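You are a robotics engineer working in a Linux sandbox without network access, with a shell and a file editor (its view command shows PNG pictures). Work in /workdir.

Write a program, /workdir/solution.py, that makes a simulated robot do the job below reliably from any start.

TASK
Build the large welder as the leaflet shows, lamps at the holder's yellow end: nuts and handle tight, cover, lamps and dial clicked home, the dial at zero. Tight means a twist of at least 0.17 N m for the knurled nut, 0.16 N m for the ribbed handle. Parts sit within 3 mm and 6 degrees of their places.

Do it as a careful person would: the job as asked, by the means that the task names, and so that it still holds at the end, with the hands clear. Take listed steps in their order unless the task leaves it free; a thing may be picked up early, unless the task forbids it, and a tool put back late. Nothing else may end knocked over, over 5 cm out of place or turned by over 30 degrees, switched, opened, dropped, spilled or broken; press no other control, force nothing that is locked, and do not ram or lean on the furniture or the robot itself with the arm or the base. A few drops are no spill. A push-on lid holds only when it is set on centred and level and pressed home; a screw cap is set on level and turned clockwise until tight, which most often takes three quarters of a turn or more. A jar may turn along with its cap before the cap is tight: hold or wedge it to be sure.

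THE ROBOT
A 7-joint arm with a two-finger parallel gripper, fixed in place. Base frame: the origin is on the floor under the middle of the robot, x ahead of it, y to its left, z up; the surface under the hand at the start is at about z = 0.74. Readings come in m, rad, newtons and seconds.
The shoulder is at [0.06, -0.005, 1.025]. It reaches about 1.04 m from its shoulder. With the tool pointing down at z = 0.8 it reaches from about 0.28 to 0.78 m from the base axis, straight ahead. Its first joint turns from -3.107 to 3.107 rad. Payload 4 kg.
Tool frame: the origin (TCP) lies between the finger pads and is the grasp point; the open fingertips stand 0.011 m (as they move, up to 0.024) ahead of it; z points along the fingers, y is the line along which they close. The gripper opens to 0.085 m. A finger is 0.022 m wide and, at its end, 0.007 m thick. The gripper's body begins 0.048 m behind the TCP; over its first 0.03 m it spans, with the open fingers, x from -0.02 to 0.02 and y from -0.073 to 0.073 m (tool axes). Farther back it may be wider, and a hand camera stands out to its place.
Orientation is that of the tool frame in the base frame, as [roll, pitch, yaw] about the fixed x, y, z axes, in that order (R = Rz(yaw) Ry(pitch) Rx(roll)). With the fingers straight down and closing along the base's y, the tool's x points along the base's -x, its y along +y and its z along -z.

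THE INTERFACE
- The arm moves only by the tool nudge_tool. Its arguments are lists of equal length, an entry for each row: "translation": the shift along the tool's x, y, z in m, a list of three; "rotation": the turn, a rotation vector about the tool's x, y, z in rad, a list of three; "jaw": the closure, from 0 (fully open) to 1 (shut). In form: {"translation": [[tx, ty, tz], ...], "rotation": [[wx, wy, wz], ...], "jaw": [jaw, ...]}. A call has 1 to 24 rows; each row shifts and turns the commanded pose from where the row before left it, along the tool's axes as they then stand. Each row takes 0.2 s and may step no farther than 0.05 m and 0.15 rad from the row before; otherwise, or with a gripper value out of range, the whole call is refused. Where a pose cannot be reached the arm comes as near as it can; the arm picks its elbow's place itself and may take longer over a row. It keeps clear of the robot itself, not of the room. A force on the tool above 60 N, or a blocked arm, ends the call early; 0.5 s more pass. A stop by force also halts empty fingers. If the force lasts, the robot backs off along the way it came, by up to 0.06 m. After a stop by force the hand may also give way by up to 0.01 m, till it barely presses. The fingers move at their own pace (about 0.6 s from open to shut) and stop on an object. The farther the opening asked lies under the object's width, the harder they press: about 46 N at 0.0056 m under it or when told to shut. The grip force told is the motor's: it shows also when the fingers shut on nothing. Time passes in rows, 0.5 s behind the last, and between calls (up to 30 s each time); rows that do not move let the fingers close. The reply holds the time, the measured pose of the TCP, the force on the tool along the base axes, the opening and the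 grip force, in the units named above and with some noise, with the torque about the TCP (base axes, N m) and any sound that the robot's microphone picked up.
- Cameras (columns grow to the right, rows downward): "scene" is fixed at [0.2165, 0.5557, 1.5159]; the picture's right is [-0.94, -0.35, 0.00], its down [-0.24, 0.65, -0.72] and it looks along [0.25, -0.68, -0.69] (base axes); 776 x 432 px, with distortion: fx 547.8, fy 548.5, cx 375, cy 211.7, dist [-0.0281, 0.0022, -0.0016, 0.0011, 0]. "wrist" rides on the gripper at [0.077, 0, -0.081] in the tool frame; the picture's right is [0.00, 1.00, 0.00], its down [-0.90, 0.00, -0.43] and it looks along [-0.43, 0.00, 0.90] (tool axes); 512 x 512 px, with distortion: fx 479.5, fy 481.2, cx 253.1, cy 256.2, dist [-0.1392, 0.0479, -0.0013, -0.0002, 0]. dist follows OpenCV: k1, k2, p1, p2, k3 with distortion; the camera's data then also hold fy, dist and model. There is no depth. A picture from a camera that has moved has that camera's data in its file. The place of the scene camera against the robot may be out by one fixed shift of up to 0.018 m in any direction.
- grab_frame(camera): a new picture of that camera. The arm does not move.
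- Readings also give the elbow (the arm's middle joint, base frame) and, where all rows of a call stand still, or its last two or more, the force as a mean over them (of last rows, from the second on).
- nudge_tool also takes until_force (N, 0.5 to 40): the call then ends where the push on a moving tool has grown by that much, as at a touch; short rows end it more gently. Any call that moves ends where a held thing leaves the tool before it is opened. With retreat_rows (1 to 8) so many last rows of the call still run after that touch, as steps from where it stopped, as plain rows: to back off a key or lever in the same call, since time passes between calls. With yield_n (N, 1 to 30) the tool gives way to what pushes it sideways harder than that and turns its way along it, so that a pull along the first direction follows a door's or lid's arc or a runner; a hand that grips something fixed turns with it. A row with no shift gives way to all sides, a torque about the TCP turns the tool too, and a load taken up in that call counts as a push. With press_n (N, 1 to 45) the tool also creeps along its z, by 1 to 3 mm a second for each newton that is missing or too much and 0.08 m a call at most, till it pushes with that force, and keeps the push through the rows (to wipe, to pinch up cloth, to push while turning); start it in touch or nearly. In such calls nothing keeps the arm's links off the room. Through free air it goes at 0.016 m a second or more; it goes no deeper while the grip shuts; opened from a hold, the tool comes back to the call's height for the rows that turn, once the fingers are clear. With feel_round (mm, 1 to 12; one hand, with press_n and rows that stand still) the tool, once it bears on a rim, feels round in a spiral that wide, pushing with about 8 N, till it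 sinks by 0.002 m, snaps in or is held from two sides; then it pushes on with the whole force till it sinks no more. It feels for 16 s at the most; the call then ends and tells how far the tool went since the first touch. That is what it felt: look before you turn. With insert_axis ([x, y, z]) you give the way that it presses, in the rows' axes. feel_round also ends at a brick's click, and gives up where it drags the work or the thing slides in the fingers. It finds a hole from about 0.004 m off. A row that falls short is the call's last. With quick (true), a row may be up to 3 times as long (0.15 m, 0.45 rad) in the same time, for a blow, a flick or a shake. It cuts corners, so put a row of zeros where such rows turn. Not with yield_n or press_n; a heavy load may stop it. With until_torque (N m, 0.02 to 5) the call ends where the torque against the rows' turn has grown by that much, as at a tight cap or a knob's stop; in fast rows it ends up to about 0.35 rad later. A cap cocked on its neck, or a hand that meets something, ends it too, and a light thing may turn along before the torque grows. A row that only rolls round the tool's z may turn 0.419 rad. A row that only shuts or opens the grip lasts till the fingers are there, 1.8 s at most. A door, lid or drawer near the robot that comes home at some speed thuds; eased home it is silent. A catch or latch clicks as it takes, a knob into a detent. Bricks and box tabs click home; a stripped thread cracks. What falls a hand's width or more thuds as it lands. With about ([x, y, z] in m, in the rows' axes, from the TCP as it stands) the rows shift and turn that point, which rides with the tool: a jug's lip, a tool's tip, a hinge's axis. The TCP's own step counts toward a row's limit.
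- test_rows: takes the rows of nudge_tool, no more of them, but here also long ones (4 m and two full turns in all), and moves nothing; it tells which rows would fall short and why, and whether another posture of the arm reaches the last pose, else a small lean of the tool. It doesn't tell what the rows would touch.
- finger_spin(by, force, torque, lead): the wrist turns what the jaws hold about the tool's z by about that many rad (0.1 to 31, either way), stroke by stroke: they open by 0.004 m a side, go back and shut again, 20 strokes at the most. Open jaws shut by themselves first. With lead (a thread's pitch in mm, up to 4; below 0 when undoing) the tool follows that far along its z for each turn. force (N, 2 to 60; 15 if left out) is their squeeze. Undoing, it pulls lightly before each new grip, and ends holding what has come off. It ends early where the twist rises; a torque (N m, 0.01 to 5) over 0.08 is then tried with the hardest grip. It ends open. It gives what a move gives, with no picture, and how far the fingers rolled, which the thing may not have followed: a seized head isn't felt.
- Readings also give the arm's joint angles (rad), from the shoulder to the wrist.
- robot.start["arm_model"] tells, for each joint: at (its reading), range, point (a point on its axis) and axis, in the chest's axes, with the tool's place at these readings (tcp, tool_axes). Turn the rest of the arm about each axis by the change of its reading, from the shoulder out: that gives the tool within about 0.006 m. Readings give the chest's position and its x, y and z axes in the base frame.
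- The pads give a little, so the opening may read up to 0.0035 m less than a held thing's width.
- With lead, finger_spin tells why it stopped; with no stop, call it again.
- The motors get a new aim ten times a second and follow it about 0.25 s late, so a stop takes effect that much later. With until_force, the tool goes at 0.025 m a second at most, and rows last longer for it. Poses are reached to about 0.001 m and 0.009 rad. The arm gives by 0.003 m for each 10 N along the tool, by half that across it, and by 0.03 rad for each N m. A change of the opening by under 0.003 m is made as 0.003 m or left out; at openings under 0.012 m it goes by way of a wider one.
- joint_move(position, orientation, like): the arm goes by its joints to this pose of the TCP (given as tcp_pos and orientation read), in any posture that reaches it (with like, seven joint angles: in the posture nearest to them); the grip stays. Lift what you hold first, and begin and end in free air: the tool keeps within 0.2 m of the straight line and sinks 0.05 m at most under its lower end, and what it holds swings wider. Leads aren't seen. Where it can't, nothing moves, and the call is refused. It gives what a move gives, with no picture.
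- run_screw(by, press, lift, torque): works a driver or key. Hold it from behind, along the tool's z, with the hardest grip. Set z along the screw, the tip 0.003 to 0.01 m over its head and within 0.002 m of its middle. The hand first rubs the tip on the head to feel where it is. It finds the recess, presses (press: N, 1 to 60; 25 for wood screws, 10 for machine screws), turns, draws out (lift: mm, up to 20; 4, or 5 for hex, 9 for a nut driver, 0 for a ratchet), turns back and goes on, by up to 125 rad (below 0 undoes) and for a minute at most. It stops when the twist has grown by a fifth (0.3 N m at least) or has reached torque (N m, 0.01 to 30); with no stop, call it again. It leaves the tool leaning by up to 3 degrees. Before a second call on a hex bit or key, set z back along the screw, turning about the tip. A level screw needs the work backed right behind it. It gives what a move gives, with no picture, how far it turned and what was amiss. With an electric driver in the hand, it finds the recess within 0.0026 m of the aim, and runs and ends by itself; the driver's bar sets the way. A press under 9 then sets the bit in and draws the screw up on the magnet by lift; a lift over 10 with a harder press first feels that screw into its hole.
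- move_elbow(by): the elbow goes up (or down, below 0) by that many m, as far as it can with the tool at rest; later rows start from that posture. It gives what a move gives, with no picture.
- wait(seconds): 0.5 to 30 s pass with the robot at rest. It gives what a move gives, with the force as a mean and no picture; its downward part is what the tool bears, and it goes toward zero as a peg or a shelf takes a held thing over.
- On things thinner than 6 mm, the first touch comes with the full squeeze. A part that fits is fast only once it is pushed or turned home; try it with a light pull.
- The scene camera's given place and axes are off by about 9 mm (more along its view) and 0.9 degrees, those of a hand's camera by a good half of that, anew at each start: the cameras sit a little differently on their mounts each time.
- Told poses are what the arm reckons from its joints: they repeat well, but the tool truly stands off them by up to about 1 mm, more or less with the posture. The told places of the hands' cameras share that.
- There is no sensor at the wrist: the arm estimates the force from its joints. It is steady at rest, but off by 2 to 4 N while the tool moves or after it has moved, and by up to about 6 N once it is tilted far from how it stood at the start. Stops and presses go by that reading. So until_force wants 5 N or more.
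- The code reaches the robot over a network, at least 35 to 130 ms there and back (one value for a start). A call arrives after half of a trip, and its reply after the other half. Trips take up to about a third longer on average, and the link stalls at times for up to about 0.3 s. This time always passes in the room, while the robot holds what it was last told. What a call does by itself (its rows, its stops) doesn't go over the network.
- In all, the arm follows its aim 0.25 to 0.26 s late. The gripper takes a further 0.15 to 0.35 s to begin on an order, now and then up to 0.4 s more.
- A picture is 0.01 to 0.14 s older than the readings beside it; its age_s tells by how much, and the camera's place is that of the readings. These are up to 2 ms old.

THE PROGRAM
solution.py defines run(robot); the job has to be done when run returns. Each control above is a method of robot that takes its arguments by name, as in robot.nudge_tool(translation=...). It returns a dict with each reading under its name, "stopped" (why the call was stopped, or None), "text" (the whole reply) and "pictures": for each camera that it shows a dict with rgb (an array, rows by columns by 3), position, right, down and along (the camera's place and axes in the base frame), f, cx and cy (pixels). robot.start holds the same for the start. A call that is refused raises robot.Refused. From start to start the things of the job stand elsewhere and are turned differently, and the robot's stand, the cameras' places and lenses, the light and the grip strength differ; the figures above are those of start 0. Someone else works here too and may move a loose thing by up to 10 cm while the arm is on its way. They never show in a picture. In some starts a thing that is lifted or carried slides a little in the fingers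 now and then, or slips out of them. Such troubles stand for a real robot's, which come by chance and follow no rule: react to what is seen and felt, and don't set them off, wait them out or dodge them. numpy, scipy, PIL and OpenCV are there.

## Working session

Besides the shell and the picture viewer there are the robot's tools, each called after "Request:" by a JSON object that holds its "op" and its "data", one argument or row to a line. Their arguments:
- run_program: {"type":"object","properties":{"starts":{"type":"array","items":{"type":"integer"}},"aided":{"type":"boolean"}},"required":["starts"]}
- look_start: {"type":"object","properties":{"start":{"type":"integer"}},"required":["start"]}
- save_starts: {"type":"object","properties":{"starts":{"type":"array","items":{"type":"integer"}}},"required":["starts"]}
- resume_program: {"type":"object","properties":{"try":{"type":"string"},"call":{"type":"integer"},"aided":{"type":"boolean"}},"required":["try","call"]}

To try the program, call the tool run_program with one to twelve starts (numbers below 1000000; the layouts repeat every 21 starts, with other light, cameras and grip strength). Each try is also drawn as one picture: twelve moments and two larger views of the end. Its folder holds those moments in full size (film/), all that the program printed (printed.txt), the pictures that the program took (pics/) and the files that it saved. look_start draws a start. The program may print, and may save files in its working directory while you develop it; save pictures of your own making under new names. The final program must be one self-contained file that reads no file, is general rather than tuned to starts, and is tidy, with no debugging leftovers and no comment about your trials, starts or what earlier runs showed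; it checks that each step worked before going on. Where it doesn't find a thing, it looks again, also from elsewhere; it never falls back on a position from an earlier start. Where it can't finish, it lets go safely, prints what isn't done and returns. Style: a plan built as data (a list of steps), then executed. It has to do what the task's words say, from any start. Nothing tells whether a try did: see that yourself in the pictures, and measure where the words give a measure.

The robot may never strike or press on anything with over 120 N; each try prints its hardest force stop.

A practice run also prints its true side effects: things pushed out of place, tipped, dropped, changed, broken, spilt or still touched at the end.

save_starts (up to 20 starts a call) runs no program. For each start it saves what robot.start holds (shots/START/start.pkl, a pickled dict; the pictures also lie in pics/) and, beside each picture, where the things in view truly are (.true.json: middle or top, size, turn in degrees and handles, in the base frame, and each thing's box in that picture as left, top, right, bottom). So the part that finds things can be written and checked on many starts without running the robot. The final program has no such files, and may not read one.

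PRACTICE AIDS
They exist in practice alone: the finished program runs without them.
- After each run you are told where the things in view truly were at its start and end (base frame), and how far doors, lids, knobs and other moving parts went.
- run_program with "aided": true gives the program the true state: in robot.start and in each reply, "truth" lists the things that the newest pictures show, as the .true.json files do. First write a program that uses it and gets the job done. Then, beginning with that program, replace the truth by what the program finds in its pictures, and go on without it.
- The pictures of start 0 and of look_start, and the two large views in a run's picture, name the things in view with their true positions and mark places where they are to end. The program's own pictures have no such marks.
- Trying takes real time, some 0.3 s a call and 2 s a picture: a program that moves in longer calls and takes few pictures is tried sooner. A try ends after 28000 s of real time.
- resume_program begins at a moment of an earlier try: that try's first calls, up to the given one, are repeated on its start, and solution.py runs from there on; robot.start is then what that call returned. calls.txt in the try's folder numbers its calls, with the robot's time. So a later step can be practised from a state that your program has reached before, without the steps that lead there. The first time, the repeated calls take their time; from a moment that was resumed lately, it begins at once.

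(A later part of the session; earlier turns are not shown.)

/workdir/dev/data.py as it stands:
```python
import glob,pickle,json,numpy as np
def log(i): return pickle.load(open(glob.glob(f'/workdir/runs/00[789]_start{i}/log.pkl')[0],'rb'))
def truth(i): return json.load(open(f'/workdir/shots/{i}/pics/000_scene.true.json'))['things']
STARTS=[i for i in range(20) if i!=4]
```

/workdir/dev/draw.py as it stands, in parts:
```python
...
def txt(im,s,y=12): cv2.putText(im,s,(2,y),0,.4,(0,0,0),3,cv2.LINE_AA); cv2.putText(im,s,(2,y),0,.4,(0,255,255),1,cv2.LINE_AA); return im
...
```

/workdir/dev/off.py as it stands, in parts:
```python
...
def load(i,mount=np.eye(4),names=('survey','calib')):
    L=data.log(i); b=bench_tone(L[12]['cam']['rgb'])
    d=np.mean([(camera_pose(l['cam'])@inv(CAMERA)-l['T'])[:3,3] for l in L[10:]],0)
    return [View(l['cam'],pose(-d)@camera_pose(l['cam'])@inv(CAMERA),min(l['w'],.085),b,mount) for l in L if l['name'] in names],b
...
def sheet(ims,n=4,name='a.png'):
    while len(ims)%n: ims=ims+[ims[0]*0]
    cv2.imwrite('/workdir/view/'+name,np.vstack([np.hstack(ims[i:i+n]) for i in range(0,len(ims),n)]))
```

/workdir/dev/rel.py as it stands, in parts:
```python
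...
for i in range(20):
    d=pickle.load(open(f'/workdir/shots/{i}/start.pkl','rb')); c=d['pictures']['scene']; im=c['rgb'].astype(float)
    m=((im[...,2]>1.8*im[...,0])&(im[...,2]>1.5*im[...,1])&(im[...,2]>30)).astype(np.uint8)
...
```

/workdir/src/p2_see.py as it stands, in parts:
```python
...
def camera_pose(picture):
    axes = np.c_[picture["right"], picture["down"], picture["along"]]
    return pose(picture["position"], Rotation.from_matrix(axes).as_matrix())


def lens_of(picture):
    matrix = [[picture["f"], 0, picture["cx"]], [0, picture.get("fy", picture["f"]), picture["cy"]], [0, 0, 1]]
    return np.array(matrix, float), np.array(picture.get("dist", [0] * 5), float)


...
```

```bash
cd /workdir && cat src/p3_arm.py; cat dev/off.py dev/draw.py dev/t6.py dev/t8.py; cat dev/e5.py
```

```text
# ---------------------------------------------------------------- the arm

SHOULDER = np.array([0.06, 0.0, 1.025])
UPPER, FORE, HAND = 0.4208, 0.3143, 0.3095
OPEN = 0.085
FLIP = turn(PI * X)
JOINT_LOW, JOINT_HIGH = np.array([[-2.5, -0.5, 0, 0.22, -2.5, 0.12, -2.55], [2.5, 2.0, 0, 2.42, 2.5, 1.96, 2.55]])


class Trouble(Exception):
    """Something that the present attempt can't get past."""


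def joints_for(tool):
    """Joint angles with the elbow straight up, or None where the pose isn't within easy reach."""
    wrist = tool[:3, 3] - HAND * tool[:3, 2] - SHOULDER
    bend = (wrist @ wrist - UPPER ** 2 - FORE ** 2) / (2 * UPPER * FORE)
    if abs(bend) >= 1:
        return None
    base, elbow = heading(wrist), np.arccos(bend)
    lift = np.arctan2(norm(wrist[:2]), wrist[2]) - np.arctan2(FORE * np.sin(elbow), UPPER + FORE * bend)
    M = turn(-(lift + elbow) * Y) @ turn(-base * Z) @ tool
    joints = np.array([base, lift, 0, elbow, -heading(M[:, 2]), np.arccos(np.clip(M[2, 2], -1, 1)),
                       np.arctan2(M[2, 1], M[2, 0])])
    return joints if np.all((joints >= JOINT_LOW) & (joints <= JOINT_HIGH)) else None


def tool_for(q):
    return (pose(SHOULDER) @ turn(q[0] * Z) @ turn(q[1] * Y) @ pose(UPPER * Z) @ turn(q[3] * Y) @ pose(FORE * Z)
            @ turn(-q[4] * Z) @ turn(q[5] * Y) @ pose(HAND * Z) @ turn((PI - q[6]) * Z))


def between(A, B, share):
    return pose(A[:3, 3] + share * (B - A)[:3, 3], (A @ turn(share * rotvec(inv(A) @ B)))[:3, :3])


def straight(A, B, step):
    distance, angle = apart(A, B)
    count = max(1, int(np.ceil(max(distance / step, angle / min(0.14, 8 * step)))))
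    return [between(A, B, (k + 1) / count) for k in range(count)]


def raised(T, height):
    return pose(height * Z) @ T


def backed(tool, distance):
    return tool @ pose(-distance * Z)


def gazing(target, yaw, tilt, distance):
    """The tool pose that centres target in the picture, the camera leaning out on the side yaw."""
    return pose(target) @ turn(yaw * Z) @ turn(tilt * Y) @ FLIP @ turn(PI / 2 * Z) @ pose(-distance * Z) @ inv(CAMERA)


def within_reach(tool):
    """The pose, or one shifted as little as needed toward the middle of the arm's range."""
    way = outward(heading(tool[:3, 3] - SHOULDER))
    for shift in sorted(np.arange(-0.3, 0.15, 0.015), key=abs):
        if joints_for(pose(shift * way) @ tool) is not None:
            return pose(shift * way) @ tool
    return None


class Arm:
    """The robot's controls, in terms of poses in the base frame."""

    def __init__(self, robot):
        self.robot, self.reading = robot, robot.start
        self.aim, self.agreed = self.tool, 1
        self.opening = min(OPEN, self.width)

    @property
    def tool(self):
        return pose(self.reading["tcp_pos"], Rotation.from_euler("xyz", self.reading["orientation"]).as_matrix())

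    @property
    def width(self):
        return self.reading["gripper_width"]

    @property
    def force(self):
        return np.array(self.reading["wrist_force"])

    def call(self, control, **arguments):
        """Runs a control that may leave the tool somewhere else than planned."""
        self.reading = getattr(self.robot, control)(**arguments)
        self.aim, self.agreed = self.tool, 0
        return self.reading

    def follow(self, poses, **options):
        """Moves through the poses, a row for each; False if it was stopped on the way."""
        for first in range(0, len(poses), 24):
            chain = [self.aim] + poses[first:first + 24]
            steps = [inv(a) @ b for a, b in zip(chain, chain[1:])]
            self.reading = self.robot.nudge_tool(
                translation=[step[:3, 3].tolist() for step in steps],
                rotation=[rotvec(step).tolist() for step in steps],
                jaw=[float(1 - self.opening / OPEN)] * len(steps), **options)
            self.aim = chain[-1]
            distance, angle = apart(self.tool, self.aim)
            if self.reading["stopped"] or distance > 0.008 or angle > 0.06:
                log("stop", self.reading["text"][:300], off(self.tool, self.aim))  #DEV
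                self.aim, self.agreed = self.tool, 0
                return False
        return True

    def move(self, goal, step=0.01, rest=0, **options):
        return self.follow(straight(self.aim, goal, step) + [goal] * rest, **options)

    def take_bearings(self):
        """At rest in free air: draws the remembered command toward the measured pose."""
        self.agreed += 1
        self.aim = between(self.aim, self.tool, 1 / min(self.agreed, 6))

    def set_jaws(self, opening):
        self.opening = float(np.clip(opening, 0, OPEN))
        self.follow([self.aim] * 2)

    def swing(self, goal):
        """Goes to a pose by the joints, into the posture with the elbow up; False if refused."""
        try:
            self.call("joint_move", position=goal[:3, 3].tolist(), like=joints_for(goal).tolist(),
                      orientation=Rotation.from_matrix(goal[:3, :3]).as_euler("xyz").tolist())
        except self.robot.Refused as refusal:
            log("refused", refusal)  #DEV
            return False
        if apart(self.tool, goal)[0] < 0.003:
            self.aim, self.agreed = goal, 6
        return True

    def unwind(self):
        """From any posture to the one with the elbow up and the camera facing outward."""
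        side = heading(self.tool[:3, 3] - SHOULDER)
        home = tool_for([side, 0.1, 0, 1.6, 0, PI - 1.7, 0])
        for _ in range(4):
            if self.swing(home) and abs(self.reading["joint angles"][2]) < 0.4:
                return
            self.move(pose(tool_for([side, 0, 0, 1.65, 0, PI - 1.65, 0])[:3, 3], self.aim[:3, :3]), 0.04)
            self.call("move_elbow", by=0.2)
        raise Trouble("the arm can't get into its working posture")


# ---------------------------------------------------------------- keeping clear

@dataclass
class Grip:
    """The tool's pose in a part's frame, the part's width, and the opening that passes it."""
    tool: np.ndarray
    width: float
    opening: float


def hand_at(tool, width):
    return [Thing(kind, tool) for kind in (jaws(round(width, 3), BULK), PALM, WRIST)]


def headroom(movers):
    """Height of the lowest point of these things above the bench."""
    return min((mover.shape.wires @ mover.pose[2, :3]).min() + mover.pose[2, 3] for mover in movers) - TABLE


def clearance(movers, things, enough):
    for mover, thing in itertools.product(movers, things):
        if enough > 0 and norm(mover.centre - thing.centre) < mover.shape.radius + thing.shape.radius + enough:
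            enough = gap(mover, thing, enough)
    return enough


def route(start, goal, width, things, load=None):
    """Rows from start to goal that keep clear, as low as may be and slower near things.
    load is a thing in the hand, its pose given in the tool frame."""
    def room(tool):
        movers = hand_at(tool, width) + ([Thing(load.kind, tool @ load.pose)] if load else [])
        return clearance(movers, things, min(0.05, headroom(movers)))

    ends = [(end, min(room(end), 0.02)) for end in (start, goal)]

    def leg(A, B):
        qa, qb = joints_for(A), joints_for(B)
        by_joints = qa is not None and qb is not None and max(abs(qb - qa)) > 0.45
        rows, share = [A], 0.0

        def at(t):
            return tool_for(qa + t * (qb - qa)) if by_joints else between(A, B, t)

        while share < 1:
            free = room(rows[-1])
            if free < min(0.02, *(0.6 * own + 0.15 * apart(rows[-1], end)[0] - 0.002 for end, own in ends)):
                return None
            distance, angle = apart(at(share), at(share + 0.01))
            pace = np.clip(0.008 + 0.8 * free, 0.008, 0.046)
            share = min(1, share + 0.01 / max(distance / pace, angle / min(0.135, 5 * pace), 1e-6))
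            rows += straight(rows[-1], at(share), 0.049)
        return rows[1:]

    top = max(start[2, 3], goal[2, 3])
    for rise in (None, 0, 0.03, 0.06, 0.1, 0.15, 0.2, 0.26):
        stops = [] if rise is None else [within_reach(raised(T, top + rise - T[2, 3])) for T in (start, goal)]
        if any(stop is None for stop in stops):
            continue
        rows = []
        for A, B in itertools.pairwise([start, *stops, goal]):
            piece = leg(A, B) if max(apart(A, B)) > 1e-5 else []
            if piece is None:
                break
            rows += piece
        else:
            return rows
    return None


def spun(T, count):
    return [T @ turn(2 * PI * k / count * Z) for k in range(count)]


def lean_of(tool):
    return np.degrees(np.arccos(np.clip(-tool[2, 2], -1, 1)))


def closings(part):
    """Lines along which the pads can close on a part: frame (y along the line), width, cost."""
    kind = part.kind
    height, _, *widths = np.array(kind.hold) * MM
    if kind.same == 0:
        length = kind.shape.corners[-1, 2]
        lines = [(pose(height * Z), widths[0], 0)]
        if length < 0.03 and abs(part.pose[2, 2]) < 0.5:
            lines.append((pose(length / 2 * Z) @ turn(PI / 2 * X), length, 1.5))
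        return lines
    frames = spun(pose(height * Z), 24 if kind.alike > 4 else 2 * len(widths))
    return [(frame, widths[k % len(widths)], 0.5 * (k % len(widths))) for k, frame in enumerate(frames)]


def stances(part):
    """Poses that the part may be taken in, with their costs: a round one is the same all
    round, and a flat-sided one rocks into line with slightly slanting pads."""
    if part.kind.same == 0:
        return [(T, 0) for T in spun(part.pose, 24)]
    up = part.kind.hold[0] * MM * Z
    return [(part.pose @ pose(up) @ turn(rock * X) @ pose(-up), 30 * abs(rock)) for rock in (0, 0.1, -0.1, 0.2, -0.2)]


def plan_carry(part, goals, things, start, stroke=0.03, most_lean=60):
    """The best way to take the part and bring it to one of the goal poses, which it enters from
    stroke above. Gives the tool's pose for taking it, the grip and the goal; or None."""
    deepest, here, rooms = part.kind.hold[1] * MM, joints_for(start), {}

    def reachable(poses, base, limit):
        for T, cost in poses:
            tool = T @ base
            lean = lean_of(tool)
            joints = joints_for(tool) if lean < limit + 3 and abs(tool[2, 1]) < 0.28 else None
            if joints is not None:
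                strain = max(0, abs(joints[6]) - 1.7) + 3 * max(0, 0.6 - joints[3]) + 3 * abs(tool[2, 1])
                yield T, joints, cost + strain + lean / 25 + (lean / 45) ** 2

    def room(tool, grip, lift):
        key = (tool.tobytes(), grip.opening)
        if key not in rooms:
            free = 0.006 if headroom(hand_at(tool, grip.width)[:2]) > 0.001 else -1
            for stance, width in [(tool, grip.opening), (tool, grip.width),
                                  *[(backed(tool, d), grip.opening) for d in (0.015, 0.03, 0.045)],
                                  *[(raised(tool, d), grip.width) for d in (lift / 2, lift)]]:
                if free > 0.0008:
                    free = clearance(hand_at(stance, width), things, free) if joints_for(stance) is not None else -1
            rooms[key] = free
        return rooms[key]

    options = []
    for (frame, width, extra), tilt in itertools.product(closings(part), np.radians(np.arange(-180, 180, 15))):
        base = frame @ turn(tilt * Y) @ FLIP @ pose(-tip_ahead(width) * Z)
        takes = list(reachable(stances(part), base, 62))
        gives = list(reachable([(goal, 0) for goal in goals], base, most_lean)) if takes else []
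        for (T, qt, taking), (goal, qg, giving) in itertools.product(takes, gives):
            travel = 0.25 * norm(qg - qt) + (0 if here is None else 0.1 * norm(qt - here))
            options.append((extra + taking + giving + travel, base, width, T, goal))
    pads = sorted((2 * (1 - depth / deepest) + 120 * abs(aside) + 1.0 * (play < 0.01), depth, aside, play)
                  for depth in np.linspace(deepest, 2.5 * MM, 5) for aside in (0, 0.004, -0.004, 0.007, -0.007)
                  for play in (0.012, 0.006) if depth > 0.5 * abs(aside))
    best, lowest = None, np.inf
    for cost, base, width, T, goal in sorted(options, key=lambda option: option[0]):
        for extra, depth, aside, play in pads:
            if cost + extra >= lowest or len(rooms) > 6000:
                break
            grip = Grip(base @ pose((aside, 0, depth)), width, min(OPEN, width + play))
            taking = room(T @ grip.tool, grip, 0.03)
            giving = room(goal @ grip.tool, grip, stroke) if taking > 0.0008 else -1
            total = cost + extra + 500 * (0.006 - taking) + 300 * max(0, 0.003 - giving)
            if giving > 0.0008 and total < lowest:
                best, lowest = (T @ grip.tool, grip, goal), total
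    return best
import sys,pickle,time,os
def log(*a): print(*a)
for f in ('p1_geo','p2_see','p3_arm','p4_job'):
    if os.path.exists(f'/workdir/src/{f}.py'): exec(compile(open(f'/workdir/src/{f}.py').read(),f'/workdir/src/{f}.py','exec'))
import data
from data import truth,STARTS
cv2.setNumThreads(1)
np.set_printoptions(precision=2,suppress=True,linewidth=170)
COL=np.array([(120,150,170),(200,60,20),(0,200,255),(0,200,0),(0,0,255),(0,0,0),(255,255,255),(200,150,200),(20,70,130)],np.uint8)
KIND={k.name:k for k in KINDS}
def load(i,mount=np.eye(4),names=('survey','calib')):
    L=data.log(i); b=bench_tone(L[12]['cam']['rgb'])
    d=np.mean([(camera_pose(l['cam'])@inv(CAMERA)-l['T'])[:3,3] for l in L[10:]],0)
    return [View(l['cam'],pose(-d)@camera_pose(l['cam'])@inv(CAMERA),min(l['w'],.085),b,mount) for l in L if l['name'] in names],b
exec(open('/workdir/dev/draw.py').read())
def sheet(ims,n=4,name='a.png'):
    while len(ims)%n: ims=ims+[ims[0]*0]
    cv2.imwrite('/workdir/view/'+name,np.vstack([np.hstack(ims[i:i+n]) for i in range(0,len(ims),n)]))
def over(view,things,im=None,k=1,col=(255,0,255)):
    im=cv2.resize(view.rgb[:,:,::-1],None,fx=k,fy=k,interpolation=cv2.INTER_CUBIC if k>=1 else cv2.INTER_AREA) if im is None else im
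    for t in things:
        P=edge_terms(t,view,1,[o for o in things if o is not t])[0]
        for p in (view.project(P)+.5)*k-.5: cv2.circle(im,(int(p[0]*16),int(p[1]*16)),10,col,-1,cv2.LINE_AA,4)
    return im
def crop(view,t,size=200,others=(),m=1.25,dots=True):
    c=view.project(t.centre); h=m*t.shape.radius*FOCAL/((t.centre-view.eye)@view.pose[:3,2]); k=size/2/h
    im=cv2.warpAffine(view.rgb[:,:,::-1],np.array([[k,0,size/2-k*c[0]],[0,k,size/2-k*c[1]]]),(size,size),flags=cv2.INTER_CUBIC)
    im=(255*(im/255.)**.7).astype(np.uint8)
    if dots:
        for p in (view.project(edge_terms(t,view,1,others)[0])-c)*k+size/2: cv2.circle(im,(int(p[0]*16),int(p[1]*16)),11,(255,0,255),-1,cv2.LINE_AA,4)
    return im
def txt(im,s,y=12): cv2.putText(im,s,(2,y),0,.4,(0,0,0),3,cv2.LINE_AA); cv2.putText(im,s,(2,y),0,.4,(0,255,255),1,cv2.LINE_AA); return im
def yawof(T): return np.degrees(heading(T[:3,0] if abs(T[2,2])>.5 else T[:3,2]))
def desc(t): return '%s (%.1f %.1f %.1f) yaw %.1f lean %.1f s %.2f'%(t.kind.name,*(t.centre*1000),yawof(t.pose),np.degrees(np.arccos(np.clip(t.pose[2,2],-1,1))),t.score)
def off(A,B): return '[%.1f %.1f %.1f | %.0f %.0f %.0f]'%(*((A-B)[:3,3]*1000),*(rotvec(A@inv(B))*1000))
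def rel(A,B): D=inv(B)@A; return '[%.1f %.1f %.1f | %.0f %.0f %.0f]'%(*(D[:3,3]*1000),*(rotvec(D)*1000))
from off import *
import json
Ms=pickle.load(open('mounts2.pkl','rb'))
for i in [int(a) for a in sys.argv[1:]] or STARTS:
    V,b=load(i,Ms[i][0]); h=Thing(HOLDER,Ms[i][1]); known=[h]; t0=time.time()
    for v in V: v.explain(h)
    low,high=h.centre+[-.29,-.54,0],h.centre+[.37,.54,0]
    for kinds in (KINDS[1:8],KINDS[8:]):
        want=[k for k in kinds for _ in range(k.count)]; known+=search(want,V,low,high,known)
    miss=[k.name for k in KINDS if sum(t.kind is k for t in known)<k.count]
    print(i,'%.0fs'%(time.time()-t0),'MISS',miss,' '.join('%s %.2f'%(t.kind.name[:7],t.score) for t in known[1:] if t.score<.56))
    for g in truth(i):
        c=np.array(g['centre']); k=min(known,key=lambda k:norm(k.centre-c)); d=(k.centre-c)*1000
        dy=abs(wrap(np.radians(g['yaw']-yawof(k.pose))*max(1,k.kind.same)))*(k.kind.same>0)
        if norm(d)>2.6 or k.kind.name.split()[-1] not in g['name'] or dy>.1: print('    ',g['name'],c*1000,g['yaw'],g['tilt'],'->',desc(k))
    pickle.dump([(k.kind.name,k.pose,k.score) for k in known],open(f'found{i}.pkl','wb'))
from off import *
def kind_of(n):
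    for k in KINDS:
        if all(w in n for w in k.name.split()): return k
def info(p,r):
    T,g,goal=r; c=place(inv(g.tool),p.kind.hold[0]*MM*Z)
    return ' %s %.0f/%.0f d%.1f u%.0f w%.0f+%.0f r%.0f;'%(p.kind.name[:7],lean_of(T),lean_of(goal@g.tool),1000*(tip_ahead(g.width)-c[2]),c[0]*1000,g.width*1000,(g.opening-g.width)*1000,np.degrees(T[2,1]))
for i in [int(a) for a in sys.argv[1:]]:
    F=[Thing(KIND[n],T,s) for n,T,s in pickle.load(open(f'found{i}.pkl','rb'))]; th=[F[0]]
    for g in truth(i):
        k=kind_of(g['name'])
        if k is None or k.name.endswith('lamp'): continue
        th.append(Thing(k,pose((*g['centre'][:2],0))@turn(np.radians(g['yaw'])*Z)@resting(k,0,g['foot_top_z'][0])))
    for f in F:
        if not any(t.kind is f.kind for t in th):
            if f.kind.hold and abs(f.pose[2,2])<.5: f.pose=raised(f.pose,-headroom([f]))
            th.append(f)
    s='';t0=time.time(); order=[PLATE,PROBE,HEATER,CERAMIC,SHIELD,SPACER,FLANGE,NUT,THERMOSTAT,COOLER,COVER,DIAL,WHITE_LAMP,RED_LAMP,HANDLE]
    for p in sorted([t for t in th if t.kind in order],key=lambda t:order.index(t.kind)):
        th.remove(p); start=tool_for([0,.1,0,1.6,0,1.4,0])
        goals=spun(pose((F[0].centre[0],F[0].centre[1],.95))@turn(-PI/2*Z),24 if p.kind.same==0 else p.kind.same)
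        r=plan_carry(p,goals,th,start)
        if r is None:
            s+=' STAGE'; lean=round(np.degrees(np.arccos(p.pose[2,2]*.9999))/90)*90
            goals=[pose((.45,.6,0))@turn(a*Z)@G for a in np.arange(12)*PI/6 for G in spun(resting(p.kind,lean),2 if lean==90 else 1)]
            r=plan_carry(p,goals,th,start)
        if r is None: s+=' NONE:'+desc(p)[:-7]+';'; continue
        if lean_of(r[0])>20 or s.endswith('STAGE') or abs(r[0][2,1])>.05: s+=info(p,r)
    print(i,'%.0fs'%(time.time()-t0),s)
def run(robot):
    A=Arm(robot); t0=time.time()
    c=robot.start['pictures']['scene']; im=c['rgb'].astype(float)
    m=((im[...,2]>1.8*im[...,0])&(im[...,2]>1.5*im[...,1])&(im[...,2]>30)).astype(np.uint8)
    n,lab,st,ce=cv2.connectedComponentsWithStats(m); u,v=ce[1+np.argmax(st[1:,4])]
    r=c['along']+c['right']*(u-c['cx'])/c['f']+c['down']*(v-c['cy'])/c['f']; H=c['position']+r*(0.76-c['position'][2])/r[2]
    first=True
    for dx,ys in ((-0.11,(-.44,-.22,0,.22,.44)),(0.17,(.44,.22,0,-.22,-.44))):
        for dy in ys:
            at=H+[dx,dy,-.02]; e=at-SH; e[2]=0; e*=min(1,0.75/np.linalg.norm(e))
            while True:
                eye=SH+e; eye[2]=1.15; T=aim(eye,at,0.0); q=ik(T)
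                if q is not None and q[3]>0.5: break
                e*=0.98
            A.go(T,rest=1)
            if abs(A.q[2])>0.35: A.jm(T)
            A.shot('survey')
    for tilt,yaw in [(0.6,-2.2),(0.44,-1.57),(0.0,0),(0.6,0),(0.44,1.57),(0.6,2.2)]:
        d=np.array([-np.cos(yaw)*np.sin(tilt),-np.sin(yaw)*np.sin(tilt),-np.cos(tilt)])
        T=aim(H-d*0.26,H,yaw+0.0)
        if not okq(ik(T)): print('bad',tilt,yaw,ik(T))
        if yaw==-2.2: A.go(shifted(T,[0,0,.08]),T,rest=2)
        else: A.go(T,rest=2)
        A.shot('calib')
    print(H,A.last['t'],time.time()-t0,t0%10000)
    pickle.dump(A.log,open('log.pkl','wb'))
```

View /workdir/start0/pics/000_scene.png

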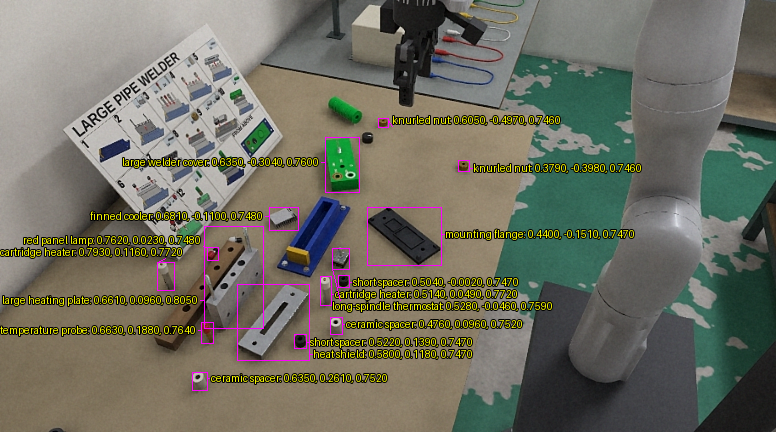

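```bash
cd /workdir && ls view runs runs/009_start5 && cat dev/lib1.py && python3 -c "
import json
for g in json.load(open('shots/0/pics/000_scene.true.json'))[:20] if isinstance(json.load(open('shots/0/pics/000_scene.true.json')),list) else json.load(open('shots/0/pics/000_scene.true.json')).items(): print(g)
" | cut -c1-3000; cat dev/o1.txt dev/o2.txt
```

```text
runs:
002_start1
003_start0
004_start0
005_start0
006_start0
007_start0
007_start1
007_start15
007_start2
008_start1
008_start10
008_start11
008_start12
008_start13
008_start3
008_start4
008_start5
008_start6
008_start7
008_start8
008_start9
009_start14
009_start16
009_start17
009_start18
009_start19

view:
a.png
b.png
c.png
l0.png
l1.png
l2.png
m0.png
m1.png
0 1s  STAGE white l 0/0 d6.0 u-7 w24+12 r0; STAGE red lam 0/0 d6.0 u-0 w24+12 r0; handle 30/60 d12.6 u0 w34+12 r-0;
1 9s  STAGE NONE:short spacer (640.0 -198.0 747.0) yaw -46.0 lean 0.0; cooler 30/30 d6.0 u-0 w31+12 r0; dial 30/30 d4.1 u4 w25+12 r0; STAGE red lam 0/0 d6.0 u0 w16+12 r0; handle 45/45 d12.6 u0 w34+12 r-0;
2 4s  short s 30/30 d5.9 u-0 w18+12 r0; cooler 30/30 d6.0 u-0 w31+12 r0; STAGE dial 30/30 d5.7 u4 w25+12 r0; white l 30/60 d5.1 u-4 w16+12 r-0; STAGE NONE:red lamp (724.2 11.4 757.7) yaw 0.0 lean 0.0; handle 45/45 d12.6 u0 w34+12 r0;
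3 1s  dial 30/30 d7.4 u-0 w25+12 r0; white l 30/60 d5.1 u-4 w16+12 r-0; red lam 30/60 d5.1 u-4 w16+12 r-0; handle 45/45 d12.6 u0 w34+12 r-0;
5 2s  mountin 60/60 d5.0 u-7 w58+12 r0; STAGE white l 0/0 d6.0 u0 w16+12 r0; STAGE NONE:red lamp (710.5 -7.4 747.7) yaw -130.6 lean 90.0; handle 30/60 d12.6 u0 w34+12 r-0;
6 1s  STAGE white l 0/0 d6.0 u0 w16+12 r0; STAGE red lam 0/0 d6.0 u0 w16+12 r0; STAGE handle 15/0 d9.3 u0 w34+12 r15;
7 1s  thermos 11/0 d9.0 u0 w23+12 r11; white l 30/60 d5.1 u-4 w16+12 r-0; red lam 30/60 d5.1 u4 w16+12 r0; handle 33/60 d5.9 u0 w34+12 r15;
8 1s  cooler 45/45 d5.1 u0 w31+12 r0; STAGE white l 0/0 d6.0 u0 w16+12 r0; STAGE red lam 0/0 d6.0 u0 w16+12 r0; handle 30/60 d12.6 u0 w34+12 r-0;
9 1s  STAGE white l 0/0 d6.0 u-7 w16+12 r0; STAGE NONE:red lamp (686.7 36.2 747.7) yaw -91.7 lean 90.0; handle 30/60 d12.6 u0 w34+12 r-0;
10 1s  STAGE cooler 45/45 d5.1 u0 w48+12 r0; STAGE white l 0/0 d6.0 u0 w16+12 r0; STAGE red lam 0/0 d6.0 u7 w24+12 r0; handle 30/60 d12.6 u0 w34+12 r-0;
11 1s  white l 30/60 d5.1 u-4 w16+12 r-0; red lam 30/60 d5.1 u-7 w16+12 r-0; handle 33/60 d5.9 u-0 w34+12 r15;
12 1s  dial 45/45 d5.8 u-0 w25+12 r0; STAGE white l 15/15 d6.0 u-4 w16+12 r0; STAGE red lam 0/0 d6.0 u7 w16+12 r0; handle 60/30 d12.6 u0 w34+12 r-0;
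13 1s  STAGE white l 0/0 d6.0 u0 w16+12 r0; STAGE red lam 0/0 d6.0 u-0 w24+12 r0; STAGE handle 0/0 d12.6 u0 w34+12 r0;
14 1s  white l 30/60 d5.1 u4 w16+12 r0; STAGE red lam 0/0 d6.0 u-0 w24+12 r0; handle 45/45 d12.6 u0 w34+12 r-0;
15 1s  white l 30/60 d6.0 u-7 w16+12 r-0; handle 30/60 d12.6 u0 w34+12 r-0;
16 1s  STAGE dial 45/45 d9.0 u-4 w25+12 r0; STAGE white l 0/0 d6.0 u-7 w16+12 r0; red lam 30/60 d6.0 u-7 w16+12 r-0; STAGE NONE:handle (589.6 -700.2 756.4) yaw 44.2 lean 90.0;
17 4s  cover 6/0 d13.0 u0 w58+12 r-6; dial 45/45 d7.4 u-0 w25+12 r0; STAGE white l 0/0 d6.0 u7 w16+12 r0; STAGE NONE:red lamp (724.2 -39.9 752.0) yaw 0.0 lean 0.0; handle 45/45 d12.6 u0 w34+12 r-0;
18 2s  ceramic 30/30 d12.0 u0 w18+12 r0; STAGE NONE:white lamp (692.2 26.2 747.7) yaw -32.2 lean 90.0; red lam 30/60 d3.4 u0 w16+12 r-0; handle 30/30 d16.0 u-0 w34+12 r0;
19 1s  STAGE dial 30/30 d9.0 u-4 w25+12 r0; white l 30/60 d5.1 u-4 w16+12 r-0; STAGE red lam 0/0 d6.0 u-4 w16+12 r0; handle 45/45 d12.6 u0 w34+12 r-0;ls: cannot access 'runs/009_start5': No such file or directory
```

```bash
cd /workdir/dev && export OMP_NUM_THREADS=1 OPENBLAS_NUM_THREADS=1 && cat > t9.py <<'E'
from off import *
ims=[]
for i in (0,3,5,8,12,17):
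    s=pickle.load(open(f'/workdir/shots/{i}/start.pkl','rb')); c=s['pictures']['scene']
    K,D=lens_of(c); T=camera_pose(c); im=cv2.undistort(c['rgb'][:,:,::-1].copy(),K,D)
    cell=.004; plane=np.array([[0,-cell,1.3],[-cell,0,.75],[0,0,.74],[0,0,1]])
    o=cv2.warpPerspective(im,K@(inv(T)@plane)[:3],(440,300),flags=cv2.INTER_LINEAR|cv2.WARP_INVERSE_MAP)
    for x in (.2,.4,.6,.8,1.,1.2): v=int((1.3-x)/cell); cv2.line(o,(0,v),(10,v),(0,255,255)); cv2.putText(o,str(x),(12,v+4),0,.35,(0,255,255))
    for y in (.5,0,-.5): u=int((.75-y)/cell); cv2.line(o,(u,290),(u,300),(0,255,255))
    ims.append(txt(o,str(i)))
sheet(ims,3)
E
python3 t9.py
```

```text
(no output)
```

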